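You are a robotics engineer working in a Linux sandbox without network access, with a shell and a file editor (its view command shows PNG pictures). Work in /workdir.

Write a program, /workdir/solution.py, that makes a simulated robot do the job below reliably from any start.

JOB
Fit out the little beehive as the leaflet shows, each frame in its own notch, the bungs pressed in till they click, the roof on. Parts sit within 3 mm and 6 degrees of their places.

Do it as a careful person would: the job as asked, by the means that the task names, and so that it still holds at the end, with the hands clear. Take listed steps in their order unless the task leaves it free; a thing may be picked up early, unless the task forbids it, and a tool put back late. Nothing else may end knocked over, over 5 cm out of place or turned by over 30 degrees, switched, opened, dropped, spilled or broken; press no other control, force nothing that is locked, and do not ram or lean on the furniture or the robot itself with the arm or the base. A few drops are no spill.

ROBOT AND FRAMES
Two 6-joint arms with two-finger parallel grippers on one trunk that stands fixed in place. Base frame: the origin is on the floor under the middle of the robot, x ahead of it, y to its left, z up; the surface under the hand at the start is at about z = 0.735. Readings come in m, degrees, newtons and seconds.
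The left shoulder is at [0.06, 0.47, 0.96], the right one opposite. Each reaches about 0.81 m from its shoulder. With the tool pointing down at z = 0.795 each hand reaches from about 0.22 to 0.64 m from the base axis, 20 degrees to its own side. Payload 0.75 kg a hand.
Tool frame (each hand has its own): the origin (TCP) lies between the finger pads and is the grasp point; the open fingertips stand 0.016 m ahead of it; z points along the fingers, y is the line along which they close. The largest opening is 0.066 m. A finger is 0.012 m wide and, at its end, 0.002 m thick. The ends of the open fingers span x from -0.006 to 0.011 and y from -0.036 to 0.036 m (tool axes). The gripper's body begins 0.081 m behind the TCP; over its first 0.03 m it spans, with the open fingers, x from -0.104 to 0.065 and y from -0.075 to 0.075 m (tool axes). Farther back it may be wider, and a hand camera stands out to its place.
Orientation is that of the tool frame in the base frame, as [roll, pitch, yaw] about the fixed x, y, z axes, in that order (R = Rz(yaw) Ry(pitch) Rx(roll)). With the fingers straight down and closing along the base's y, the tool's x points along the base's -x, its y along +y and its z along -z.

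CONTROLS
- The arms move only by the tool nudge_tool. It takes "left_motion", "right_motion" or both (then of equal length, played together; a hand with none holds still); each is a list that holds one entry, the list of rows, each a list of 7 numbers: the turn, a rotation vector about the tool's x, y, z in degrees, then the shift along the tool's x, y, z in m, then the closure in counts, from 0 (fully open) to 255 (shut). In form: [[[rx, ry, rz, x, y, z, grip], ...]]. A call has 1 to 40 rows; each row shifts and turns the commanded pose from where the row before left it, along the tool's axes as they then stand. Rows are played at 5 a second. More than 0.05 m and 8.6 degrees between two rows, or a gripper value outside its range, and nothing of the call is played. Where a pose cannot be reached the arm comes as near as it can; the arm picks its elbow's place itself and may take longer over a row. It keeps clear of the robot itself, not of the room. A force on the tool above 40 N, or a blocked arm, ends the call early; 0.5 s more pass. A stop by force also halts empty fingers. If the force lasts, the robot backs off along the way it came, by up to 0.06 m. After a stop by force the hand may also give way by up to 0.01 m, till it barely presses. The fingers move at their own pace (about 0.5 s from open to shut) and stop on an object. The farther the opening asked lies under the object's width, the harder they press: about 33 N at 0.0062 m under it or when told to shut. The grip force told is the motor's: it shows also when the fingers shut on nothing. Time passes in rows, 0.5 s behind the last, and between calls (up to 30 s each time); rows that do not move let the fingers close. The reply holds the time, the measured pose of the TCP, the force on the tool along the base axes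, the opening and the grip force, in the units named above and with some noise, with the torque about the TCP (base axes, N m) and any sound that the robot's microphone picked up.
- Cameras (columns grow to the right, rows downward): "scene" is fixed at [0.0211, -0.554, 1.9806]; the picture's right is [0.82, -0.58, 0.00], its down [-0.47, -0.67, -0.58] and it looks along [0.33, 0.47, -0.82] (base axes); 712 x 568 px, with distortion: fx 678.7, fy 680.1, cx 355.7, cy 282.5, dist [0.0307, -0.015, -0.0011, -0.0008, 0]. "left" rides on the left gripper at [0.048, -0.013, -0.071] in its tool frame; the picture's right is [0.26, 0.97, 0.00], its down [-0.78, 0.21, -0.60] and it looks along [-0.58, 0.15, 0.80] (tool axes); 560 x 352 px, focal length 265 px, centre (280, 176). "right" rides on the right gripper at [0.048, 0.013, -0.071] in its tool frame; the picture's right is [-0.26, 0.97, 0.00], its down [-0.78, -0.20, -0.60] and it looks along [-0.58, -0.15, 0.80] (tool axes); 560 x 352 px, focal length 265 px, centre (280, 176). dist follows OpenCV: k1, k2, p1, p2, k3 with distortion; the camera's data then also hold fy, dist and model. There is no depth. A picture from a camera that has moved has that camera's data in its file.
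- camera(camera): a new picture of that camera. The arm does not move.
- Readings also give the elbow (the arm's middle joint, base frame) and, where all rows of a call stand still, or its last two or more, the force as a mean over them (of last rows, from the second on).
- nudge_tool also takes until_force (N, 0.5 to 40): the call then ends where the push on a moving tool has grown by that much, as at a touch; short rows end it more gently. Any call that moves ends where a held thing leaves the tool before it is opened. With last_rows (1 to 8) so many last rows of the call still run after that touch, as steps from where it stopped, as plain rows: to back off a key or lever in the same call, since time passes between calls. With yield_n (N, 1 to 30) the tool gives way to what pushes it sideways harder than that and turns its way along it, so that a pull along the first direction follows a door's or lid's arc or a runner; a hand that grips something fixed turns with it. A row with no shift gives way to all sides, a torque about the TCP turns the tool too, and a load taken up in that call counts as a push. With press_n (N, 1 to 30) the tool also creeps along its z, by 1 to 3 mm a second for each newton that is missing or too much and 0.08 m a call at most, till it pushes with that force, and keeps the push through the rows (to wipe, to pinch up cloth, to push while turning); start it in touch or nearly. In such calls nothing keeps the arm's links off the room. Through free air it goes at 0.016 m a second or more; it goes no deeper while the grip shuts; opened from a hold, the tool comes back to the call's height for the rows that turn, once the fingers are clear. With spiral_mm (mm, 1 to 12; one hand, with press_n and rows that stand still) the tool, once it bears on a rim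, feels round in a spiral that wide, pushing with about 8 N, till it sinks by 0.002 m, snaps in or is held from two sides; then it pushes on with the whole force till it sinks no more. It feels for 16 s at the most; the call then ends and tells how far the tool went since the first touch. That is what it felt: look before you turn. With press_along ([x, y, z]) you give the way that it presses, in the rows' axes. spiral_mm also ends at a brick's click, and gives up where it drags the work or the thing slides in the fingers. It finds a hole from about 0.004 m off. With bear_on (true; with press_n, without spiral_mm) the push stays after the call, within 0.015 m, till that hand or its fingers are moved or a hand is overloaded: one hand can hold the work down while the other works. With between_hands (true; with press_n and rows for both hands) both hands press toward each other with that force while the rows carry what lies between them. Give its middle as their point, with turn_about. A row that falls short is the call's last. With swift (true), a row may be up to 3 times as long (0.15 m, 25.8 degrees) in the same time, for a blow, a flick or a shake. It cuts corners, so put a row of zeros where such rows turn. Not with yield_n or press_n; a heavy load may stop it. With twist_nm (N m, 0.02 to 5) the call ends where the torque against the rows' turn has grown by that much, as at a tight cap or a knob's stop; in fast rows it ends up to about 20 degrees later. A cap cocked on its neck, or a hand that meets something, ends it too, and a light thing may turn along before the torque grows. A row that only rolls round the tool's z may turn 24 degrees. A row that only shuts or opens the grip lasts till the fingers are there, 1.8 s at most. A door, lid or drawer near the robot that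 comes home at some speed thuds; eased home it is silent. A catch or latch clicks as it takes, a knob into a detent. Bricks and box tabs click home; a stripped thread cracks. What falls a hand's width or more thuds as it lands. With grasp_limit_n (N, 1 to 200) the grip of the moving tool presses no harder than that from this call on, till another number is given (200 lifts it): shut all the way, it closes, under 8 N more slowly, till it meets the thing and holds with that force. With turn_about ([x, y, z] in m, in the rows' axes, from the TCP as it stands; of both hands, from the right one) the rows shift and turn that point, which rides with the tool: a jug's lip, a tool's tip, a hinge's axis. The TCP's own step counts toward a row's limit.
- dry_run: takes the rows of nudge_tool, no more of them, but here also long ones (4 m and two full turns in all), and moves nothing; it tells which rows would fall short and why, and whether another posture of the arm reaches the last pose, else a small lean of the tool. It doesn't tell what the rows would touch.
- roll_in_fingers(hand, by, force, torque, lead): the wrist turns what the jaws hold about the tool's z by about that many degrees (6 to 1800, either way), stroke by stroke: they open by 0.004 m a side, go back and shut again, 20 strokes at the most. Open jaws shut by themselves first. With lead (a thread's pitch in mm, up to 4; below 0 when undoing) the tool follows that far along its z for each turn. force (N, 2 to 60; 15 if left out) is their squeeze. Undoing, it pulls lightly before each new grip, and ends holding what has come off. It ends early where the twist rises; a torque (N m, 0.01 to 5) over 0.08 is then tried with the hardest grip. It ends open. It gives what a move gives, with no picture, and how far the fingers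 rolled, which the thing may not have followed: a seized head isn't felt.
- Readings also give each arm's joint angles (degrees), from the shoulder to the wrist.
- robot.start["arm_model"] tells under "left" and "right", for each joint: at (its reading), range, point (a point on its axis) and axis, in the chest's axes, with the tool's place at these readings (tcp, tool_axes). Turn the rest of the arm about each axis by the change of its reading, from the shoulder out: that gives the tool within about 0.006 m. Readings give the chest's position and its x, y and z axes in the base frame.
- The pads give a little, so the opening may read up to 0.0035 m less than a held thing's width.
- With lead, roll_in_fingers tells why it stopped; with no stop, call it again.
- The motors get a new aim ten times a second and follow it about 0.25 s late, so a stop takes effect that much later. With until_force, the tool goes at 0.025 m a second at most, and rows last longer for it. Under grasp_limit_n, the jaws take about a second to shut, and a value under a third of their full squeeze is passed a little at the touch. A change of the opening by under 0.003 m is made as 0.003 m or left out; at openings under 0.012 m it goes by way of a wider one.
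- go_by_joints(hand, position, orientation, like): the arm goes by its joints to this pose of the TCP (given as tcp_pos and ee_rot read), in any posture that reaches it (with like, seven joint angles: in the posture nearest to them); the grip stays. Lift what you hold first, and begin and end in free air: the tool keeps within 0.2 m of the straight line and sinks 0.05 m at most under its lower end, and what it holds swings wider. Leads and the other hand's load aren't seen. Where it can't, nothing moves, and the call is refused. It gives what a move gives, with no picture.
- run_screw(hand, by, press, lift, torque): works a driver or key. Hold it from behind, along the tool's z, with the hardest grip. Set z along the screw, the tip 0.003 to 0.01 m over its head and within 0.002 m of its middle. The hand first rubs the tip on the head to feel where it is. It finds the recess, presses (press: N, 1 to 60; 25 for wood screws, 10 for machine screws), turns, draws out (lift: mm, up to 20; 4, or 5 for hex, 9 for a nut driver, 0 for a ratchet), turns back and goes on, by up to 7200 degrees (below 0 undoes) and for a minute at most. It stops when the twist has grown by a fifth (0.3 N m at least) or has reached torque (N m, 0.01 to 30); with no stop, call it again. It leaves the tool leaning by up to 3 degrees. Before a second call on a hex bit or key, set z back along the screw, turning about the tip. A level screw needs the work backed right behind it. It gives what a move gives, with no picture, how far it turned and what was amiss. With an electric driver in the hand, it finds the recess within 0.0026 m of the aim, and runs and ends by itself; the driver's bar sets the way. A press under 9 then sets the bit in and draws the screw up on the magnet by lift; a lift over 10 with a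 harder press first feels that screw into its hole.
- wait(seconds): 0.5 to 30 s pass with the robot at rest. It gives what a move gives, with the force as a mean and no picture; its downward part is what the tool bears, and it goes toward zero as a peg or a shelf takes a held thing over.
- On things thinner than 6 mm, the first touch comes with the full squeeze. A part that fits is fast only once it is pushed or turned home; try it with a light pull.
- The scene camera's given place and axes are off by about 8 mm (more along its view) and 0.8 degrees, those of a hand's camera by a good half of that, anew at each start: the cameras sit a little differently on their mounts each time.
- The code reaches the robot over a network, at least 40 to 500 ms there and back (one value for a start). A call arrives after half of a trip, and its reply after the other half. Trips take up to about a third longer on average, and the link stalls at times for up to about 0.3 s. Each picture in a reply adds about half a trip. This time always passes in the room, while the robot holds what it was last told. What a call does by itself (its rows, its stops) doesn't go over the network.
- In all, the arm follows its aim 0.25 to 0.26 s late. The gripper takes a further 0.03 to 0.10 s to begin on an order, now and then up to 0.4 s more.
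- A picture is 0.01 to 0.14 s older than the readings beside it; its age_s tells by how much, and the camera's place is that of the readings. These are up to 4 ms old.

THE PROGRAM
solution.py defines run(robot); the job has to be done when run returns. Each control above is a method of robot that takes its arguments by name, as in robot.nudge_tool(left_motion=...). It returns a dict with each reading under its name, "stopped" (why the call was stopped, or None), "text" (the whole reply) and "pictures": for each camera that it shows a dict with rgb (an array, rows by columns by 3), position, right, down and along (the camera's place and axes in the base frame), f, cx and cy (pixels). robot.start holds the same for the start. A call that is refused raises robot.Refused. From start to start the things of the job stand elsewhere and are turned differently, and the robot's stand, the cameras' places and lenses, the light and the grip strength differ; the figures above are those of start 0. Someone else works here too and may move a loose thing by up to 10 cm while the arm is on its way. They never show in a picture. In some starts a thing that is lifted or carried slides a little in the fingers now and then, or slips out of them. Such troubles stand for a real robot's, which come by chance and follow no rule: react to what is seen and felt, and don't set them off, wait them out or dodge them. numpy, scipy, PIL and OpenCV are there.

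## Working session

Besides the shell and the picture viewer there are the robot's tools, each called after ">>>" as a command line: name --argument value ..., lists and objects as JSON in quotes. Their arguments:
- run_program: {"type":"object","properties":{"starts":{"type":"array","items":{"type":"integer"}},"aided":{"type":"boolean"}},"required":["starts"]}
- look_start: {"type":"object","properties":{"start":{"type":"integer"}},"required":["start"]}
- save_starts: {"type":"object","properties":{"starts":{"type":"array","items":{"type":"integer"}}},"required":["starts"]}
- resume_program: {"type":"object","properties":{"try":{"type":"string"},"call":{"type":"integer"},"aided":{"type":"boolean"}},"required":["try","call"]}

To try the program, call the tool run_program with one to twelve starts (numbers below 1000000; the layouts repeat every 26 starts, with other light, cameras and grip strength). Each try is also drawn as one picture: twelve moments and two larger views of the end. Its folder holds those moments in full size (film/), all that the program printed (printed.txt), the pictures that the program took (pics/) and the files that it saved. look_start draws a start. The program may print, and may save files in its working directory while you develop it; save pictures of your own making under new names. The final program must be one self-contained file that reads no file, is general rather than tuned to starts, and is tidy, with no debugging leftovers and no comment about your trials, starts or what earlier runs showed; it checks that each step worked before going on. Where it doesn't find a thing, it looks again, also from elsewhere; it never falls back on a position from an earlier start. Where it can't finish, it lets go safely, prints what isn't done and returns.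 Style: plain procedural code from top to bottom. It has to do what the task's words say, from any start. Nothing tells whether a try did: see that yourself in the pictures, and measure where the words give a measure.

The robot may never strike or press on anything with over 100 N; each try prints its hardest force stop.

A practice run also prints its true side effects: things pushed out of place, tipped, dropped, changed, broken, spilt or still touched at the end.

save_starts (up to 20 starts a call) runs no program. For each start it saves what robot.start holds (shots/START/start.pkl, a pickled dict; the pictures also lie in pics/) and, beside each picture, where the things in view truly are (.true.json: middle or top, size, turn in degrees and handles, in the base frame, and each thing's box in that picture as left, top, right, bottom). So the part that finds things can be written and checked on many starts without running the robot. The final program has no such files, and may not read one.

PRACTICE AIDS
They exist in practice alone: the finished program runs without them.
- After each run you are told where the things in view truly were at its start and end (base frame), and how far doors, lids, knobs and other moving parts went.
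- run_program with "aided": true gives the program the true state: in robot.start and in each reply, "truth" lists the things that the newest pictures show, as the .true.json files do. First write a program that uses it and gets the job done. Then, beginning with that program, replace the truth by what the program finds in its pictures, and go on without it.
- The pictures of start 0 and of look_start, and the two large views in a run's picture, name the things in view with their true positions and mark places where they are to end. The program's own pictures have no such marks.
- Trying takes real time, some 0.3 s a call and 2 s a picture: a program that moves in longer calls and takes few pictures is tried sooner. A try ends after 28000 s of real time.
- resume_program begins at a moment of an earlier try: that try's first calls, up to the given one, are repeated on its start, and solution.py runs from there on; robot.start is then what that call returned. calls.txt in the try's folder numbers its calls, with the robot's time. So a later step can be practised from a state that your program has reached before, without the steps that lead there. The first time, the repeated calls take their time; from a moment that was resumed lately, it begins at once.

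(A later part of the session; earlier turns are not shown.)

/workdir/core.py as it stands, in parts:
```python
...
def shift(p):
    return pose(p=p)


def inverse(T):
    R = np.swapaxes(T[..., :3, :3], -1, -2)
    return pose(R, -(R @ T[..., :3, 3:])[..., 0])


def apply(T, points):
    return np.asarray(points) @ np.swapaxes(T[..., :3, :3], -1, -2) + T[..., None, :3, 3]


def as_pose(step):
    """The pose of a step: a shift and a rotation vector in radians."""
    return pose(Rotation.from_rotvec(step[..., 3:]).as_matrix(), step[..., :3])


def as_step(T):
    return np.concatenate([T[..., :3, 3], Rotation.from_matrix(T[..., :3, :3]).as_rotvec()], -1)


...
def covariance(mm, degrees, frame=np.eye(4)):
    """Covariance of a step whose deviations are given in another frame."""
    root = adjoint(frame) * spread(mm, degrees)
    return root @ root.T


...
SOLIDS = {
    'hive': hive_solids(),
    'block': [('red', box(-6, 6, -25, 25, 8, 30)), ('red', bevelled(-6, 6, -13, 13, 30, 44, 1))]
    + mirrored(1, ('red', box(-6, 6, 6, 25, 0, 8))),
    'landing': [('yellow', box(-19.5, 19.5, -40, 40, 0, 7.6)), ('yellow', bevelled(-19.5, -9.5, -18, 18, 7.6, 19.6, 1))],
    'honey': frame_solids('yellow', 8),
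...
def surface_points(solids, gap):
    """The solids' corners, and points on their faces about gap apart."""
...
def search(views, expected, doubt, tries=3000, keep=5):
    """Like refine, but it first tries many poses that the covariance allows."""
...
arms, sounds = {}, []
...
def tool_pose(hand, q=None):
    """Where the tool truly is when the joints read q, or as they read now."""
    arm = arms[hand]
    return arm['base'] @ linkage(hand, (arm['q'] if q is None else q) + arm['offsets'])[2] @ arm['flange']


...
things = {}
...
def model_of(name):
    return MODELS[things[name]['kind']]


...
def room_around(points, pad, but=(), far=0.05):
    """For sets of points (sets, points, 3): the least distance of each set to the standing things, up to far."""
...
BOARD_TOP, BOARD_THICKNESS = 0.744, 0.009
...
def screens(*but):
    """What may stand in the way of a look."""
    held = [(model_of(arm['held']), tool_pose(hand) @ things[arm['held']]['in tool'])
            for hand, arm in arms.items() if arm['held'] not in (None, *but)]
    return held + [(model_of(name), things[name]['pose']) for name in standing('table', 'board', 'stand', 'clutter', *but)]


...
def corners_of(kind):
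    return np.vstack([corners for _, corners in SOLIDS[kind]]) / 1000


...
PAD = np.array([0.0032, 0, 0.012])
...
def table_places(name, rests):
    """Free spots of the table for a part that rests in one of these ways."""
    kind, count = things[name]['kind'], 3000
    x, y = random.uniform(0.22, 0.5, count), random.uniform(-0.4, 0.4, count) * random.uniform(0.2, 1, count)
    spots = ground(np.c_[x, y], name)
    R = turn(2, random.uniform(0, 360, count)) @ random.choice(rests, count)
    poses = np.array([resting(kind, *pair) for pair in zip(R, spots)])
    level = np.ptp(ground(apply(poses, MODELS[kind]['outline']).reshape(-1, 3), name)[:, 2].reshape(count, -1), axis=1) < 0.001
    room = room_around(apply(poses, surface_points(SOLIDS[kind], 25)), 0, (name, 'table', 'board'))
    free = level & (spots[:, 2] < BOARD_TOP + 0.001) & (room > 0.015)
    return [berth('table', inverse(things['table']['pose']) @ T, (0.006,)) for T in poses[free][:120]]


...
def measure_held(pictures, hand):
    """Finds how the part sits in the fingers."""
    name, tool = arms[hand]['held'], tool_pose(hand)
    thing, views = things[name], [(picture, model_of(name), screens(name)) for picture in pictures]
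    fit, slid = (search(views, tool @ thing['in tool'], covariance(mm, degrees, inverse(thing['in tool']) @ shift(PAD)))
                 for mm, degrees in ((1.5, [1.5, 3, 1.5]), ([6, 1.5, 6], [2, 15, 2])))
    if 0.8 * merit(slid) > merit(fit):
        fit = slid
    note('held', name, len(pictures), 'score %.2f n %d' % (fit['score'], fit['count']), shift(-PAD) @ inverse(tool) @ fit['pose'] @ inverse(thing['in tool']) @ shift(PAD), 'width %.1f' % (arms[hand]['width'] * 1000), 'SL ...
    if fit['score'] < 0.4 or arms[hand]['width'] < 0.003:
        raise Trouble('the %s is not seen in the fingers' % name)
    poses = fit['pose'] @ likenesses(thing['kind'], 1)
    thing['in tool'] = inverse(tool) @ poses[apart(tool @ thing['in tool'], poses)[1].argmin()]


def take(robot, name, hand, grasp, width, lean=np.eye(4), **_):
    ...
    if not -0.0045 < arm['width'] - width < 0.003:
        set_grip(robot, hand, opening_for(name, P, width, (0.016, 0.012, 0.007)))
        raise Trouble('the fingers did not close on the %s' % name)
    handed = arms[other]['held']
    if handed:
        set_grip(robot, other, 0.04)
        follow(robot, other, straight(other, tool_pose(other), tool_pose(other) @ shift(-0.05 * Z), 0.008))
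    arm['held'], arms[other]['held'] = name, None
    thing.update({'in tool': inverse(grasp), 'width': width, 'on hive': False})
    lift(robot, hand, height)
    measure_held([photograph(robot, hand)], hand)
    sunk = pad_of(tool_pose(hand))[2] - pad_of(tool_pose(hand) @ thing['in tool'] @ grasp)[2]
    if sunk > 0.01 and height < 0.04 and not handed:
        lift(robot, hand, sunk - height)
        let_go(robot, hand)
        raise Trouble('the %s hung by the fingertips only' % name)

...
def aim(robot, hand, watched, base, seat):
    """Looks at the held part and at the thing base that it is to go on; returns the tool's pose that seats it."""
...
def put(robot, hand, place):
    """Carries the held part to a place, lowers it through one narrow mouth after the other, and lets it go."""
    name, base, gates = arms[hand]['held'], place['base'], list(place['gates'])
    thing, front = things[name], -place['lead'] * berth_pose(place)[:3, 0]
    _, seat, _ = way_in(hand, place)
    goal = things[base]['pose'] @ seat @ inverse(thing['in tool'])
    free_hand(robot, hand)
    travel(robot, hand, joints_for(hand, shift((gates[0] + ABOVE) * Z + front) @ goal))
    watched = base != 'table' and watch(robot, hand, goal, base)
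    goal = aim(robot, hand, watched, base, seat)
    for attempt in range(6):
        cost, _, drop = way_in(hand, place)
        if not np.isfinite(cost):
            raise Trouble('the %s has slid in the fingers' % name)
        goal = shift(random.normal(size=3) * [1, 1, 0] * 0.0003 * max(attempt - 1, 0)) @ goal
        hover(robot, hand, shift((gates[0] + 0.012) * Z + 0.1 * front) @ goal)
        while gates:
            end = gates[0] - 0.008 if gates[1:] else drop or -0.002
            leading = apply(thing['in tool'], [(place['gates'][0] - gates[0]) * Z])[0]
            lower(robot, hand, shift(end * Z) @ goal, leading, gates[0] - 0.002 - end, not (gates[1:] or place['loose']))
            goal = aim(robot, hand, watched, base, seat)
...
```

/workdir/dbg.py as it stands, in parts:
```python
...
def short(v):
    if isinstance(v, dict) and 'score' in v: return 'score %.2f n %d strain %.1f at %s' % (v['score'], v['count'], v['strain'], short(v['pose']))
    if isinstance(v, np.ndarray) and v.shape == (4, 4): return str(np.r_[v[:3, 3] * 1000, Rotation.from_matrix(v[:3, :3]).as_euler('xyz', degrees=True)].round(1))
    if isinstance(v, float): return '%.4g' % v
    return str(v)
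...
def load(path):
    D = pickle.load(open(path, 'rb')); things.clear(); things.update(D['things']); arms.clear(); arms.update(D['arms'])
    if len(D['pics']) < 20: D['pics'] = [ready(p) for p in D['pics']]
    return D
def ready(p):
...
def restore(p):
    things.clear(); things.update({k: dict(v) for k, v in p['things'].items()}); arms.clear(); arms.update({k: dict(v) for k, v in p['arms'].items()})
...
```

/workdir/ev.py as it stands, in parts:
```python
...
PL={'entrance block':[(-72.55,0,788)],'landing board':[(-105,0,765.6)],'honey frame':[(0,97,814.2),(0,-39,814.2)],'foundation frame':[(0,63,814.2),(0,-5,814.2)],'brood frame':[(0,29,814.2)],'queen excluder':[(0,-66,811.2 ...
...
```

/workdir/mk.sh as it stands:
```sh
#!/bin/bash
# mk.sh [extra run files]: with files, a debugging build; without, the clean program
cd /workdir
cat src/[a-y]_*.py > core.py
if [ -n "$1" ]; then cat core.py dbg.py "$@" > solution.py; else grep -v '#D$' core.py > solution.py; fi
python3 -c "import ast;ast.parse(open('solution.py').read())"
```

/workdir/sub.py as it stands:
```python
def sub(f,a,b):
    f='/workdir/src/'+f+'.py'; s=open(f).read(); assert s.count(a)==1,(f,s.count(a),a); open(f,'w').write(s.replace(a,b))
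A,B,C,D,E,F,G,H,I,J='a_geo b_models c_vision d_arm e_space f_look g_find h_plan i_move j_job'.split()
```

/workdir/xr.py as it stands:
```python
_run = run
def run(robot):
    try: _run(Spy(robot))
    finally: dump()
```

```bash
cd /workdir && awk '/PLAN roof/{p=1} p' runs/046_start110/notes.txt | cut -c1-250 | head -130
```

```text
[974 1680s] PLAN roof right 8.962 (0.6, 10) [ 671.8 -375.2  801.3  177.5   -3.4  -88.4] False
[976 1688s] before roof score 0.83 n 331 strain 0.4 at [ 669.7 -377.7  741.8    1.6    2.4    1.6] [ 0.5  0.1 -0.8  0.1 -0.2  0.1] opening 0.038
   lower 0.7 -0.5 -10.2 r0.6 o0 f2 | -0.1 0.4 -7.6 r0.3 o1 f1 | 0.5 0.4 -4.0 r0.3 o1 f2 | 1.4 0.8 0.4 r0.6 o0 f2 (4)
[981 1694s] closed 0.0173 0.016
[983 1696s] held roof 1 score 0.73 n 242 [ 0.1  0.1  1.1 -0.6  1.6  0.2] width 15.8 
[985 1702s] held roof 1 score 0.71 n 242 [-0. -0.  0.  0.  0. -0.] width 15.8 
   lower 0.5 0.1 -19.9 r0.4 o0 f2 | 0.2 0.1 -16.1 r0.4 o0 f1 | 0.2 0.2 -10.9 r0.4 o0 f0 | 0.8 0.6 -10.6 r0.4 o2 f3 | 0.5 0.3 -8.1 r0.3 o2 f7 | -0.1 -0.1 -5.6 r0.3 o2 f4 | -1.6 -1.0 -5.4 r0.6 o5 f19 (7)
[993 1709s] held roof 1 score 0.66 n 228 [ 0.  -0.1 -0.8  3.   0.4  0. ] width 15.8 SLID
[993 1709s] gate 0.006 end -0.002 heights -0.5 9.0 [ 4.4  0.4  4.3  0.  -3.5  0.2]
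   lower 0.4 0.4 -20.4 r0.2 o0 f2 | 0.4 0.5 -15.8 r0.2 o0 f1 | -0.7 0.2 -12.5 r0.3 o1 f2 | -1.4 -0.5 -11.2 r0.4 o3 f7 | -1.4 -0.9 -9.4 r0.5 o4 f6 | -0.3 -0.1 -7.1 r0.2 o3 f7 | 0.7 0.3 -5.6 r0.1 o3 f8 (7)
[1002 1717s] held roof 1 score 0.62 n 224 [-0.1 -0.4 -0.5  3.1 -0.  -0. ] width 16.5 SLID
[1002 1717s] gate 0.006 end -0.002 heights -0.1 8.4 [ 2.   0.3  4.2  0.  -3.2  0.2]
   lower 0.4 -0.7 -18.9 r0.1 o0 f1 | -0.4 -0.6 -16.9 r0.1 o2 f3 | -0.5 -0.5 -14.5 r0.1 o4 f7 | -0.4 -0.2 -11.4 r0.2 o4 f7 | -0.0 -0.0 -8.9 r0.2 o5 f8 (5)
[1009 1724s] held roof 1 score 0.63 n 216 [-0.   0.  -0.2  0.8  0.1 -0.2] width 16.5 
[1009 1724s] gate 0.006 end -0.002 heights 5.7 8.5 [ 0.6  0.2  7.1  0.  -1.   0.4]
   lower -0.4 0.5 -21.6 r0.2 o0 f1 | -0.1 0.5 -17.9 r0.2 o0 f4 | -0.3 0.5 -14.7 r0.1 o1 f8 | -1.0 -0.1 -11.8 r0.3 o2 f8 | -0.9 -0.1 -9.3 r0.4 o2 f8 | 0.5 0.1 -7.0 r0.2 o2 f8 | 1.3 0.2 -5.5 r0.2 o2 f9 | 1.2 0.3 -5.3 r0.2 o5 f17 (8)
[1019 1733s] held roof 1 score 0.57 n 220 [-1.4 -0.   1.   2.4 -0.6  0.4] width 17.5 SLID
[1019 1733s] gate 0.006 end -0.002 heights -1.9 7.1 [ 0.4  1.8  2.7  0.6 -2.3 -0.5]
   lower -0.5 -0.4 -21.5 r0.3 o0 f2 | -0.7 0.4 -18.3 r0.3 o1 f4 | -1.0 0.2 -15.3 r0.3 o2 f7 | -0.2 -0.1 -11.2 r0.2 o2 f8 | 0.9 0.2 -8.6 r0.2 o2 f9 | 1.0 0.4 -5.4 r0.2 o1 f9 | 1.3 0.6 -3.8 r0.3 o2 f13 | 1.0 0.6 -3.6 r0.2 o5 f22 (8)
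[1029 1742s] held roof 1 score 0.63 n 212 [ 1.4  0.2 -2.3  3.4  0.1 -0.3] width 18.0 SLID
[1029 1742s] gate 0.006 end -0.002 heights -0.2 8.5 [ 2.9 -2.2  4.2  0.1 -3.2  0.3]
   lower -1.7 -0.9 -20.9 r0.6 o0 f5 | -0.6 -0.1 -17.5 r0.4 o1 f6 | 0.2 0.7 -14.1 r0.3 o1 f8 | 0.5 0.6 -10.0 r0.3 o1 f9 | 1.0 0.7 -8.7 r0.3 o2 f12 | -0.9 -0.4 -6.5 r0.4 o2 f11 | -0.9 -0.7 -6.1 r0.4 o3 f13 | -0.8 -0.7 -6.1 r0.4 o4 f15 (8)
[1039 1751s] held roof 1 score 0.59 n 208 [-0.3 -0.1  0.6  2.4 -0.3  0.3] width 18.5 
[1039 1751s] gate 0.006 end -0.002 heights -1.0 8.3 [ 2.5  1.3  3.7  0.4 -2.8 -0.2]
[1040 1753s] TROUBLE the roof does not go into its place
[1043 1758s] held roof 1 score 0.36 n 213 [ 0.7 -1.6 -2.5 -0.6  3.2  0.8] width 15.8 SLID
[1043 1758s] TROUBLE the roof is not seen in the fingers
[1047 1764s] held roof 1 score 0.37 n 199 [ 0.5 -1.  -3.8 -0.5  0.2  0.8] width 16.3 SLID
[1047 1764s] TROUBLE the roof is not seen in the fingers
[1051 1770s] held roof 1 score 0.38 n 196 [ 0.9 -1.  -5.  -0.5  1.   1.2] width 15.8 SLID
[1051 1770s] TROUBLE the roof is not seen in the fingers
[1054 1774s] held roof 1 score 0.40 n 212 [ 0.3 -1.7 -3.  -0.7  0.7  0.9] width 15.8 SLID
   lower 1.2 0.8 -19.2 r0.3 o0 f2 | -0.2 0.6 -16.9 r0.2 o2 f4 | -1.1 0.3 -13.9 r0.4 o3 f6 | -0.3 0.5 -9.9 r0.4 o2 f7 | 1.6 0.7 -8.7 r0.2 o4 f9 (5)
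[1060 1779s] held roof 1 score 0.38 n 224 [-0.9  0.6  6.4 -1.3 -1.2 -0.4] width 17.0 SLID
[1060 1779s] TROUBLE the roof is not seen in the fingers
[1064 1787s] held roof 1 score 0.39 n 213 [-0.  -0.1  0.2 -0.   0.6 -0.4] width 15.8 
[1064 1787s] TROUBLE the roof is not seen in the fingers
[1068 1793s] held roof 1 score 0.40 n 213 [-0.  -0.1  0.3 -0.   1.  -0.3] width 15.8 
   lower 2.9 0.6 -20.0 r0.4 o0 f0 | 1.5 -0.6 -17.1 r0.1 o1 f4 | 0.3 -1.4 -15.0 r0.4 o3 f7 | 0.0 -1.6 -12.9 r0.6 o5 f9 (4)
[1073 1797s] held roof 1 score 0.45 n 221 [-1.4 -0.4  3.6 -0.2  0.2 -0. ] width 16.0 SLID
[1073 1797s] gate 0.006 end -0.002 heights 6.2 8.0 [-0.5  3.   7.1  0.3 -0.2  0.2]
   lower 0.4 -0.3 -19.9 r0.1 o0 f0 | 0.6 0.3 -16.0 r0.1 o0 f0 | -0.2 -0.2 -12.6 r0.3 o1 f4 | -0.6 -0.7 -12.0 r0.4 o3 f7 (4)
[1079 1803s] held roof 1 score 0.45 n 225 [-1.  -0.9  1.2 -0.4 -0.3 -0.2] width 15.8 SLID
[1079 1803s] gate 0.006 end -0.002 heights 7.6 9.8 [ 0.6  2.1  8.7  0.4  0.  -0.1]
   lower -1.4 -0.1 -20.1 r0.2 o0 f0 | -0.8 1.2 -16.2 r0.1 o0 f0 | 0.2 1.2 -12.2 r0.1 o0 f0 | 0.1 0.3 -10.6 r0.2 o2 f5 | 0.5 -0.3 -9.1 r0.2 o3 f8 | 1.2 -0.8 -7.4 r0.2 o3 f10 (6)
[1087 1810s] held roof 1 score 0.46 n 224 [ 0.   0.6 -0.1  0.1 -0.1  0.2] width 16.0 
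[1087 1810s] gate 0.006 end -0.002 heights 5.5 6.1 [-2.   1.3  5.8 -0.  -0.2 -0.3]
   lower 1.2 -0.1 -17.2 r0.1 o0 f-0 | 0.6 0.2 -14.6 r0.2 o1 f1 | -0.0 0.0 -11.5 r0.2 o2 f1 | -0.1 0.4 -11.0 r0.2 o4 f6 | -0.4 0.1 -10.6 r0.3 o7 f7 (5)
[1094 1816s] held roof 1 score 0.46 n 221 [-0.  -0.6  0.1 -0.1  0.3 -0.1] width 15.8 
[1094 1816s] gate 0.006 end -0.002 heights 8.0 8.5 [-0.5 -0.2  8.2  0.1  0.   0. ]
   lower 0.5 1.1 -21.1 r0.3 o0 f0 | -0.1 1.0 -17.3 r0.4 o0 f1 | 0.2 1.6 -13.4 r0.5 o0 f-0 | -0.0 0.8 -10.8 r0.6 o1 f2 | -1.5 -1.4 -10.1 r0.7 o3 f5 | -0.4 -1.2 -8.7 r0.6 o4 f7 | -0.2 -1.5 -8.1 r0.5 o6 f10 (7)
[1103 1824s] held roof 1 score 0.46 n 222 [ 0.   0.3 -0.1  0.1 -0.1  0.2] width 16.0 
[1103 1824s] gate 0.006 end -0.002 heights 4.8 7.6 [ 0.5  0.6  6.2  0.4 -0.4 -0.5]
   lower 0.5 -0.5 -20.4 r0.1 o0 f1 | 0.4 -0.3 -16.7 r0.3 o0 f-0 | -0.0 -0.5 -12.7 r0.3 o0 f1 | -0.2 -0.5 -10.6 r0.5 o1 f2 | -0.7 -0.6 -9.6 r0.2 o3 f8 | -0.2 -0.9 -9.3 r0.2 o5 f11 (6)
[1111 1831s] held roof 1 score 0.46 n 222 [-0.  -0.2 -0.1 -0.1  0.1 -0.2] width 15.8 
[1111 1831s] gate 0.006 end -0.002 heights 7.1 7.4 [-0.5  1.3  7.2  0.  -0.1  0.3]
[1112 1833s] TROUBLE the roof does not go into its place
[1116 1838s] held roof 1 score 0.47 n 223 [-0.1 -0.2  0.1 -0.1 -0.3 -0.1] width 15.8 
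   lower -0.1 1.6 -18.3 r0.2 o0 f1 | 0.2 1.4 -13.7 r0.3 o0 f0 | -0.2 0.5 -10.6 r0.2 o0 f2 | -0.2 0.2 -10.2 r0.2 o3 f8 | -0.3 -0.3 -9.4 r0.2 o4 f9 (5)
[1122 1844s] held roof 1 score 0.47 n 222 [-0.1  0.2 -0.   0.1 -0.7  0.1] width 15.8 
[1122 1844s] gate 0.006 end -0.002 heights 5.4 8.9 [-0.   1.6  7.1  0.6 -0.3 -0.3]
   lower 0.4 1.3 -18.6 r0.2 o0 f2 | 0.3 1.2 -15.0 r0.2 o0 f1 | 0.4 1.3 -11.2 r0.3 o0 f2 | -0.7 -1.1 -10.5 r0.5 o2 f4 | -1.2 -2.5 -9.6 r0.7 o4 f8 (5)
[1129 1850s] held roof 1 score 0.47 n 224 [-0.1 -0.   0.  -0.  -0.1  0.1] width 15.8 
[1129 1850s] gate 0.006 end -0.002 heights 5.8 9.1 [ 0.8  2.5  7.4  0.5 -0.3 -0.5]
   lower 0.9 -0.2 -21.3 r0.1 o0 f1 | 1.1 0.2 -17.7 r0.1 o0 f1 | 0.2 1.3 -12.3 r0.1 o0 f0 | -0.4 1.1 -10.4 r0.1 o1 f5 | -0.6 0.4 -9.3 r0.1 o3 f10 | -0.8 -0.3 -7.6 r0.2 o3 f10 (6)
[1137 1857s] held roof 1 score 0.47 n 225 [-0.   0.5 -0.1  0.1 -0.1 -0. ] width 16.3 
[1137 1857s] gate 0.006 end -0.002 heights 4.6 7.0 [ 0.2  1.   5.8  0.4 -0.2 -0.1]
   lower -0.3 -0.2 -20.4 r0.4 o0 f1 | 0.1 0.3 -15.6 r0.3 o0 f1 | -0.7 0.4 -12.6 r0.2 o1 f2 | -1.0 -0.1 -11.6 r0.1 o3 f6 | -0.8 -1.1 -9.8 r0.3 o4 f8 (5)
[1144 1864s] held roof 1 score 0.46 n 225 [-0.1 -0.4  0.  -0.1  0.  -0.1] width 16.0 
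[1144 1864s] gate 0.006 end -0.002 heights 7.3 8.3 [ 0.4  1.6  7.8  0.1  0.1 -0.2]
   lower -0.8 0.4 -19.1 r0.3 o0 f1 | -0.6 0.8 -15.2 r0.3 o0 f1 | 0.1 -0.9 -11.8 r0.2 o1 f0 | -0.2 -0.9 -10.8 r0.3 o3 f7 | 0.1 -1.0 -9.7 r0.3 o4 f10 (5)
[1151 1870s] held roof 1 score 0.46 n 225 [-0.1 -0.   0.1  0.  -0.  -0.1] width 16.0 
[1151 1870s] gate 0.006 end -0.002 heights 7.2 7.8 [-0.8  1.8  7.5  0.1 -0.  -0.2]
   lower 0.1 0.7 -19.1 r0.1 o0 f0 | 0.1 1.0 -15.6 r0.1 o0 f1 | -0.0 1.1 -11.5 r0.2 o0 f1 | -0.3 0.6 -10.8 r0.2 o2 f5 | -1.4 -0.3 -9.5 r0.4 o4 f8 | -0.8 -1.6 -8.3 r0.5 o5 f8 (6)
[1159 1877s] held roof 1 score 0.47 n 225 [-0.   0.2 -0.   0.1 -0.2  0.1] width 16.0 
[1159 1877s] gate 0.006 end -0.002 heights 5.1 8.1 [ 1.8  0.9  6.6  0.4 -0.3 -0.5]
[1160 1879s] TROUBLE the roof does not go into its place
[1164 1884s] held roof 1 score 0.47 n 224 [-0.  -0.5  0.1 -0.2  0.4  0.1] width 15.8 
   lower -0.2 1.6 -21.0 r0.3 o0 f1 | -0.6 1.9 -16.6 r0.4 o0 f0 | -0.1 1.7 -11.9 r0.5 o0 f1 | -1.5 -0.7 -10.1 r0.2 o1 f3 | -1.4 -1.0 -9.6 r0.3 o3 f7 | -0.7 -1.2 -8.9 r0.2 o5 f9 (6)
[1171 1890s] held roof 1 score 0.48 n 225 [-0.   0.3  0.   0.  -0.1  0.1] width 16.0 
[1171 1890s] gate 0.006 end -0.002 heights 6.1 7.6 [ 0.2  1.7  6.9  0.2 -0.2 -0.2]
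   lower 0.4 0.3 -18.4 r0.1 o0 f2 | 0.3 0.4 -14.9 r0.1 o1 f0 | -0.2 0.5 -11.1 r0.2 o1 f1 | -0.5 0.5 -10.5 r0.2 o3 f5 | -0.7 -0.2 -9.8 r0.3 o4 f9 (5)
[1178 1897s] held roof 1 score 0.49 n 224 [-0.1 -0.2  0.  -0.1  0.1 -0.1] width 15.8 
[1178 1897s] gate 0.006 end -0.002 heights 7.4 8.2 [ 0.9  0.4  7.8 -0.  -0.2 -0.1]
   lower -0.1 0.5 -21.2 r0.1 o0 f1 | -0.5 0.6 -17.4 r0.0 o0 f2 | -0.7 0.5 -13.3 r0.1 o0 f0 | -0.3 0.6 -10.0 r0.2 o0 f5 | -0.5 -0.2 -9.4 r0.3 o2 f8 | -0.2 -0.6 -8.4 r0.4 o3 f10 (6)
[1186 1904s] held roof 1 score 0.49 n 225 [-0.   0.3 -0.1  0.   0.1  0.1] width 16.0 
[1186 1904s] gate 0.006 end -0.002 heights 5.4 7.5 [ 0.6  1.7  6.5  0.2 -0.4 -0.2]
   lower -0.2 0.2 -19.4 r0.1 o0 f1 | -0.7 0.1 -15.2 r0.1 o0 f1 | -0.7 0.4 -12.2 r0.1 o1 f1 | -0.7 0.3 -10.5 r0.2 o2 f6 | 0.0 0.4 -9.6 r0.2 o4 f9 (5)
[1193 1910s] held roof 1 score 0.49 n 224 [-0.  -0.1 -0.  -0.1  0.1 -0. ] width 15.8 
[1193 1910s] gate 0.006 end -0.002 heights 7.5 7.8 [ 0.4  0.4  7.6  0.   0.1 -0.1]
   lower 0.3 -0.6 -20.3 r0.1 o0 f1 | -1.1 0.2 -16.5 r0.2 o0 f1 | 1.0 2.0 -11.7 r0.4 o0 f0 | -0.7 1.1 -10.3 r0.2 o2 f4 | -1.2 -0.3 -9.6 r0.4 o3 f6 | -1.5 -1.6 -8.8 r0.6 o5 f8 (6)
[1201 1917s] held roof 1 score 0.48 n 225 [-0.   0.1  0.  -0.   0.   0. ] width 16.0 
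[1201 1917s] gate 0.006 end -0.002 heights 5.8 7.5 [ 1.3  0.6  6.6  0.1 -0.4 -0.4]
   lower 1.0 -0.5 -20.4 r0.3 o0 f0 | 0.6 -0.4 -16.7 r0.2 o0 f1 | 0.7 -0.3 -12.4 r0.2 o0 f-0 | -0.5 0.3 -10.8 r0.1 o1 f5 | -1.1 -0.2 -9.7 r0.2 o3 f8 | -1.9 -1.0 -7.9 r0.4 o4 f10 (6)
[1209 1924s] held roof 1 score 0.49 n 227 [-0.1  0.2 -0.1  0.   0.1 -0.1] width 16.0 
[1209 1924s] gate 0.006 end -0.002 heights 5.0 7.2 [ 0.5 -0.2  6.1  0.3 -0.2 -0.1]
[1210 1926s] TROUBLE the roof does not go into its place
[1214 1932s] held roof 1 score 0.47 n 223 [ 0.  -0.6  0.   0.1  0.3  0. ] width 15.8 
   lower -0.3 -1.2 -17.3 r0.4 o0 f0 | 0.1 -0.1 -13.8 r0.4 o1 f0 | 0.1 -0.2 -11.1 r0.5 o1 f1 | 0.3 -0.3 -10.0 r0.2 o3 f7 | -0.4 -1.7 -9.0 r0.2 o4 f8 (5)
[1220 1938s] held roof 1 score 0.47 n 224 [ 0.   0.3  0.1 -0.   0.3 -0.1] width 16.0 
[1220 1938s] gate 0.006 end -0.002 heights 6.8 6.9 [ 0.1  1.6  6.8  0.  -0.   0.2]
   lower 0.2 -1.2 -21.7 r0.3 o0 f1 | 0.5 -0.6 -17.8 r0.4 o0 f-0 | -0.3 -0.6 -13.7 r0.5 o0 f1 | 1.0 0.6 -10.7 r0.4 o1 f3 | 1.3 0.6 -10.3 r0.4 o3 f9 | -1.4 -1.4 -8.4 r0.5 o3 f8 (6)
[1228 1945s] held roof 1 score 0.46 n 224 [-0.   0.1 -0.1  0.  -0.2 -0. ] width 16.0 
[1228 1945s] gate 0.006 end -0.002 heights 5.1 8.0 [ 1.3  1.8  6.6  0.4 -0.4 -0.3]
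   lower 0.8 -0.1 -19.4 r0.4 o0 f1 | 0.6 -0.2 -14.8 r0.3 o0 f0 | 0.3 0.1 -11.4 r0.3 o0 f1 | 0.3 0.0 -10.1 r0.4 o2 f6 | 0.0 -1.3 -9.2 r0.3 o3 f9 (5)
[1235 1951s] held roof 1 score 0.47 n 224 [ 0.  -0.1  0.  -0.1  0.4  0.1] width 15.8 
[1235 1951s] gate 0.006 end -0.002 heights 6.9 7.7 [-0.5  1.3  7.3 -0.1 -0.1  0.1]
   lower 0.1 0.6 -20.3 r0.3 o0 f0 | -0.2 0.6 -16.3 r0.4 o0 f1 | -0.8 0.2 -12.2 r0.4 o0 f1 | -0.4 0.1 -10.3 r0.3 o1 f4 | -0.7 -0.4 -9.9 r0.3 o3 f8 (5)
[1242 1957s] held roof 1 score 0.47 n 223 [-0.  -0.2  0.1 -0.1 -0.   0. ] width 15.8 
[1242 1957s] gate 0.006 end -0.002 heights 7.5 8.6 [ 0.5  1.4  8.   0.2 -0.1 -0.3]
   lower -0.7 0.8 -19.2 r0.2 o0 f0 | -1.0 1.1 -14.1 r0.3 o0 f1 | -0.6 0.3 -10.8 r0.3 o0 f1 | -0.4 -0.1 -9.9 r0.3 o2 f4 | -0.5 -1.3 -9.2 r0.4 o4 f8 (5)
[1249 1964s] held roof 1 score 0.47 n 226 [-0.   0.1 -0.   0.  -0.4 -0. ] width 15.8 
[1249 1964s] gate 0.006 end -0.002 heights 5.6 8.4 [-1.   1.1  7.   0.4 -0.4 -0.2]
   lower -0.7 -0.7 -20.8 r0.1 o0 f2 | -0.6 -0.0 -16.9 r0.1 o0 f-0 | 0.6 0.6 -11.8 r0.3 o0 f-0 | 1.2 0.6 -10.7 r0.4 o2 f4 | -0.3 -0.6 -9.6 r0.1 o3 f6 | -1.0 -1.4 -8.7 r0.4 o5 f8 (6)
[1257 1971s] held roof 1 score 0.46 n 226 [ 0.   0.2 -0.  -0.   0.2  0.1] width 15.8 
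[1257 1971s] gate 0.006 end -0.002 heights 6.0 7.4 [-0.5  1.3  6.7  0.1 -0.3 -0.1]
[1258 1972s] TROUBLE the roof does not go into its place
[1260 1975s] LAY ASIDE roof [293.1 -90.7 795.3 166.8  -1.7 -86.8]
   lower 1.9 0.8 -20.5 r0.8 o0 f0 | 1.1 0.5 -16.2 r0.4 o0 f0 | 0.8 0.6 -11.5 r0.6 o0 f0 | 0.3 -0.4 -9.7 r0.3 o2 f4 | -0.2 -1.8 -9.0 r0.2 o5 f8 (5)
[1273 2005s] confirm roof score 0.74 n 623 strain 7.7 at [289.3 -92.8 734.3   0.1   0.    2. ]
[1273 2005s] PLAN roof right 4.219 (1, 0) [ 290.  -110.9  785.5 -179.9  -60.1   91.9] True
[1276 2019s] before roof score 0.74 n 302 strain 0.7 at [288.7 -93.4 734.6  -0.1   0.2   2.1] [-0.6 -0.6 -0.6 -0.1  0.2  0.1] opening 0.038
   lower -0.6 -0.3 -11.3 r0.3 o0 f3 | 0.3 0.7 -6.4 r0.6 o0 f3 | 0.9 -0.5 -4.6 r1.0 o1 f3 | -0.5 1.0 -0.4 r1.7 o0 f3 (4)
[1281 2025s] closed 0.0158 0.016
[1283 2027s] held roof 1 score 0.76 n 267 [-1.2  0.   0.8  0.8  1.  -0.3] width 15.8 
[1283 2027s] way grade 2 24
[1284 2035s] watch 120 [ 345.4    5.5 1029.3 -139.8   21.9 -103.7]
[1288 2050s] base score 0.72 n 297 strain 0.9 [ 0.2  0.6 -0.7  0.1  0.  -0.1]
[1288 2050s] base score 0.00 n 0 strain 0.0 [0. 0. 0. 0. 0. 0.]
[1288 2050s] held roof 1 score 0.67 n 507 [ 0.8 -0.3 -1.2 -0.3  0.3 -0.8] width 15.8 
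```

```bash
cd /workdir && cat > t88.py <<'EOF'
import sys
exec(open('core.py').read()); exec(open('dbg.py').read())
D=load('runs/046_start110/log.pkl')
for p in D['pics']:
    if p['call'] in (985,993,1002,1073,1122,1171,1220):
        restore(p); T=tool_pose('right')@things['roof']['in tool']
        c=apply(inverse(things['board']['pose'])@T,corners_of('roof'))
        print(p['call'],short(T),'in board x %.1f..%.1f'%(c[:,0].min()*1000,c[:,0].max()*1000),[ (t['centre'],t['tilt'],t['yaw']) for t in p['truth'] if 'roof' in t['name']])
EOF
python3 t88.py
```

```text
985 [ 361.8 -335.8  754.8   -0.2   -0.    20.7] in board x -317.9..-77.9 [([0.357, -0.332, 0.784], 0, -69.0)]
993 [ 363.2 -332.6  738.5    0.4   -0.5   20.8] in board x -316.9..-76.6 [([0.359, -0.329, 0.769], 4, -69.0)]
1002 [ 360.7 -334.   738.7   -0.    -0.1   20.7] in board x -319.0..-79.1 [([0.357, -0.33, 0.769], 4, -69.0)]
1073 [ 291.5 -172.7  745.7    0.4   -0.4    5.4] in board x -358.9..-180.2 [([0.28, -0.172, 0.776], 9, -84.0)]
1122 [ 298.5 -203.   742.    -0.    -0.2   -0.3] in board x -338.4..-186.2 [([0.287, -0.204, 0.778], 11, -90.0)]
1171 [ 299.9 -235.3  741.8    0.1   -0.1   -3.8] in board x -344.3..-176.9 [([0.288, -0.236, 0.778], 11, -93.0)]
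1220 [ 292.4 -166.2  741.8    0.3   -0.     1.4] in board x -348.7..-188.3 [([0.281, -0.168, 0.778], 11, -88.0)]
```

```bash
cd /workdir && cat > t89.py <<'EOF'
import sys,re,glob,pickle,os,numpy as np
np.set_printoptions(precision=1,suppress=True,linewidth=220)
exec(open('ev.py').read().split('\n')[3])
A={}
for d in sorted(sum((glob.glob('runs/'+a+'*') for a in sys.argv[1:]),[])):
    if not os.path.exists(d+'/log.pkl'): continue
    last={}
    for p in pickle.load(open(d+'/log.pkl','rb'))['pics']:
        h=[t for t in p['truth'] or [] if t['name']=='mating hive box']
        if not h: continue
        a=np.radians(h[0]['yaw']+90); R=np.array([[np.cos(a),np.sin(a),0],[-np.sin(a),np.cos(a),0],[0,0,1]])
        for t in p['truth']:
            for k,place in enumerate(PL.get(t['name'],[])):
                e=R@(np.array(t['centre'])-[*h[0]['centre'][:2],0])*1000-[29.1,0,0]-place
                if np.linalg.norm(e)<15: last[t['name'][:7]+str(k)]=e
    for k,e in last.items(): A.setdefault(k,[]).append(e)
    L=open(d+'/notes.txt').read().split('\n')
    own=[re.search(r'\[([^\[]*)\] [\d.e-]+$',l).group(1) for l in L if 'MISS roof' in l]
    cen=[l.split('centre')[1] for l in L if '] centre' in l]
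    if 'hive ro0' in last: print(d[5:],last['hive ro0'],'own',own[-1:],'centre',cen[-1])
print(h, [t for t in p['truth'] if 'roof' in t['name']])
for k,v in A.items(): print(k,len(v),np.mean(v,0),np.std(v,0))
EOF
python3 t89.py 040 041 046
```

```text
046_start100 [ 1.9 -0.1  1. ] own ['-0.08  1.16  2.6 '] centre  [-0.03 -0.67 -0.  ]
046_start101 [-0.1  0.   1. ] own ['-0.89 -0.48  0.69'] centre  [ 1.38 -0.21 -0.  ]
046_start102 [ 0.9 -2.   1. ] own [' 1.8  -0.66  0.68'] centre  [ 0.55  0.64 -0.  ]
046_start103 [0.9 1.5 1. ] own ['0.79 1.36 1.32'] centre  [-0.12 -0.83 -0.  ]
046_start104 [ 1.9 -1.5  1. ] own [' 1.29 -0.82  1.14'] centre  [-0.51  0.69 -0.  ]
046_start106 [ 0.9 -1.   1. ] own [' 0.48 -0.79  1.18'] centre  [-0.03 -0.09 -0.  ]
046_start109 [0.9 2.  1. ] own ['0.42 1.46 1.02'] centre  [ 0.39 -1.34 -0.  ]
046_start110 [-0.1  0.5  1. ] own ['-0.76  0.6   0.33'] centre  [ 0.56 -0.17 -0.  ]
046_start112 [-0.1  0.5  1. ] own ['-0.22  1.13  0.78'] centre  [-0.61 -0.61 -0.  ]
046_start116 [-0.1 -0.5  1. ] own ['-0.11 -0.59  0.63'] centre  [ 1.15 -0.01 -0.  ]
046_start121 [-0.1  0.   1. ] own ['-0.52  0.11  0.76'] centre  [ 0.24 -0.76 -0.  ]
046_start88 [1.9 1.5 1. ] own ['1.34 0.11 1.01'] centre  [-0.44 -0.49 -0.  ]
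[{'name': 'mating hive box', 'centre': [0.525, 0.015, 0.802], 'size': [0.254, 0.19, 0.117], 'yaw': -91.0, 'tilt': 0, 'foot_top_z': [0.744, 0.861]}] [{'name': 'hive roof', 'centre': [0.556, 0.016, 0.884], 'size': [0.274, 0.152, 0.059], 'yaw': -91.0, 'tilt': 0, 'foot_top_z': [0.855, 0.914]}]
entranc0 12 [ 0.3 -0.1  0. ] [0.6 0.6 0. ]
landing0 12 [ 0.3 -0.2  0.4] [0.5 0.9 0. ]
honey f1 12 [ 0.7  0.5 -0.2] [0.6 0.6 0. ]
foundat1 12 [ 0.8 -0.2 -0.2] [0.4 0.4 0. ]
brood f0 12 [ 0.3 -0.2 -0.2] [0.7 0.4 0. ]
foundat0 12 [ 0.5 -0.2 -0.2] [0.8 0.5 0. ]
honey f0 12 [ 0.6 -0.4 -0.2] [0.7 0.5 0. ]
queen e0 12 [ 0.4  0.1 -0.2] [0.5 0.5 0. ]
frame f0 12 [0.8 0.3 0.1] [0.7 0.3 0. ]
crown b0 12 [0.3 0.2 0.2] [0.6 0.9 0. ]
feed ho0 12 [0.2 0.8 0. ] [0.9 0.8 0. ]
feed ho1 12 [ 0.4 -0.3  0. ] [0.7 0.8 0. ]
hive ro0 12 [0.7 0.1 1. ] [0.8 1.2 0. ]
```

```bash
cd /workdir && python3 - <<'EOF'
from sub import *
sub(H,'''    room = room_around(apply(poses, surface_points(SOLIDS[kind], 25)), 0, (name, 'table', 'board'))
    free = level & (spots[:, 2] < BOARD_TOP + 0.001) & (room > 0.015)
''','''    points, on_board = apply(poses, surface_points(SOLIDS[kind], 20)), spots[:, 2] > BOARD_TOP - 0.001
    room = np.where(on_board, room_around(points, 0, (name, 'table', 'board')), room_around(points, 0, (name, 'table')))
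    free = level & (spots[:, 2] < BOARD_TOP + 0.001) & (room > 0.015)
''')
sub(I,'''    """Finds how the part sits in the fingers."""
    name, tool = arms[hand]['held'], tool_pose(hand)
    thing, views = things[name], [(picture, model_of(name), screens(name)) for picture in pictures]
    fit, slid = (search(views, tool @ thing['in tool'], covariance(mm, degrees, inverse(thing['in tool']) @ shift(PAD)))
                 for mm, degrees in ((1.5, [1.5, 3, 1.5]), ([6, 1.5, 6], [2, 15, 2])))
''','''    """Finds how the part sits in the fingers: much as before, or else flat between the pads, along which it may have slid."""
    name, tool = arms[hand]['held'], tool_pose(hand)
    thing, views = things[name], [(picture, model_of(name), screens(name)) for picture in pictures]
    slide = as_step(shift(-PAD) @ thing['in tool'] @ thing['grasp'] @ shift(PAD)) * [1, 0, 1, 0, 1, 0]
    flat = shift(PAD) @ as_pose(slide) @ inverse(thing['grasp'] @ shift(PAD))
    fit, slid = (search(views, tool @ T, covariance(mm, degrees, inverse(T) @ shift(PAD)))
                 for T, mm, degrees in ((thing['in tool'], 1.5, [1.5, 3, 1.5]), (flat, [6, 1.5, 6], [2.5, 15, 2])))
''')
sub(I,"""{'in tool': inverse(grasp), 'width': width,""","""{'in tool': inverse(grasp), 'grasp': grasp, 'width': width,""")
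sub(I,'''    goal = aim(robot, hand, watched, base, seat)
    for attempt in range(6):
        cost''','''    for attempt in range(6):
        goal = aim(robot, hand, watched, base, seat)
        cost''')
EOF
./mk.sh xr.py
cat > t90.py <<'EOF'
# replays the held measurements (own picture only) with the code given; prints estimated vs true tilt
import sys,glob
exec(open('core.py').read()); exec(open('dbg.py').read())
N=[]
def note(*a): N.append(a)
D=load('runs/046_start110/log.pkl'); G=None; cur=None
for p in D['pics']:
    if 981<p['call']<1140 and p['arms']['right']['held']=='roof':
        restore(p)
        if G is None: G=inverse(things['roof']['in tool']); cur=inverse(G)
        things['roof'].update({'grasp':G,'in tool':cur})
        try: measure_held([ready(p)],'right')
        except Trouble: print('trouble')
        cur=things['roof']['in tool']; T=tool_pose('right')@cur
        print(p['call'],short(T),N[-1][3],N[-1][-1],[(t['centre'],t['tilt'],t['yaw']) for t in p['truth'] if 'roof' in t['name']])
EOF
python3 t90.py
```

```text
983 [ 678.2 -379.   769.3    0.    -7.2    1.8] score 0.73 n 242  [([0.67, -0.374, 0.799], 7, -88.0)]
985 [ 361.8 -335.8  754.7   -0.2   -0.    20.7] score 0.71 n 242  [([0.357, -0.332, 0.784], 0, -69.0)]
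993 [ 365.7 -331.9  739.3    0.    -3.6   20.9] score 0.67 n 223 SLID [([0.359, -0.329, 0.769], 4, -69.0)]
1002 [ 363.4 -332.8  739.2    0.    -3.    21.1] score 0.55 n 223  [([0.357, -0.33, 0.769], 4, -69.0)]
1009 [ 362.2 -333.5  742.1    0.    -0.9   21.1] score 0.61 n 220  [([0.357, -0.331, 0.772], 1, -69.0)]
1019 [ 359.7 -333.8  738.7    0.8   -0.1   20.2] score 0.43 n 218  [([0.356, -0.331, 0.769], 4, -69.0)]
1029 [ 359.7 -335.7  738.1    1.4    2.1   20.7] score 0.42 n 224  [([0.359, -0.332, 0.769], 4, -69.0)]
1039 [ 356.2 -333.8  738.6    1.3    4.7   20.3] score 0.42 n 225  [([0.358, -0.33, 0.769], 4, -69.0)]
1043 [ 302.5 -359.6  760.1   -1.4   13.5   10.3] score 0.73 n 230 SLID [([0.305, -0.355, 0.789], 14, -79.0)]
1047 [ 346.3 -350.5  758.7    0.1   11.3   19.4] score 0.63 n 224  [([0.347, -0.345, 0.788], 11, -70.0)]
1051 [ 391.1 -378.3  766.4    0.2   13.8   36.8] score 0.69 n 229  [([0.393, -0.371, 0.795], 14, -53.0)]
1054 [ 398.3 -382.6  766.7    0.2   13.2   38.1] score 0.69 n 232  [([0.4, -0.375, 0.796], 13, -51.0)]
trouble
1060 [ 395.1 -384.6  752.1    1.2   12.9   39. ] score 0.38 n 214  [([0.399, -0.377, 0.78], 5, -50.0)]
1064 [ 281.2 -216.6  753.9   -0.6   13.2    2.6] score 0.72 n 235  [([0.282, -0.214, 0.783], 13, -87.0)]
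1068 [ 282.2 -176.   755.9    0.    12.7    6.3] score 0.71 n 236  [([0.283, -0.173, 0.785], 13, -83.0)]
1073 [ 281.6 -175.   746.7    0.1    9.5    6.1] score 0.61 n 219 SLID [([0.28, -0.172, 0.776], 9, -84.0)]
1079 [ 280.6 -176.9  749.9    0.1   11.7    5.2] score 0.70 n 227  [([0.281, -0.174, 0.779], 12, -84.0)]
1087 [ 280.4 -177.5  746.7    0.     9.2    5.1] score 0.70 n 212 SLID [([0.279, -0.174, 0.776], 9, -85.0)]
1094 [ 279.9 -179.2  749.6    0.    11.5    5.3] score 0.71 n 225  [([0.28, -0.176, 0.779], 12, -84.0)]
1103 [ 282.2 -178.4  747.4    0.     9.8    5. ] score 0.69 n 221  [([0.281, -0.175, 0.777], 10, -85.0)]
1111 [ 280.4 -177.8  748.7    0.    10.8    5.6] score 0.72 n 220  [([0.28, -0.174, 0.778], 11, -84.0)]
1116 [ 288.1 -205.1  764.6    0.4   11.6    0. ] score 0.74 n 227  [([0.288, -0.203, 0.794], 12, -90.0)]
1122 [ 287.2 -206.3  748.6    0.1   10.8   -0.5] score 0.73 n 224  [([0.287, -0.204, 0.778], 11, -90.0)]
1129 [ 287.8 -205.5  748.9    0.1   10.9   -0.7] score 0.74 n 225  [([0.288, -0.203, 0.778], 11, -90.0)]
1137 [ 289.2 -207.   746.6    0.2    9.5    0.2] score 0.61 n 223  [([0.288, -0.204, 0.776], 9, -90.0)]
```

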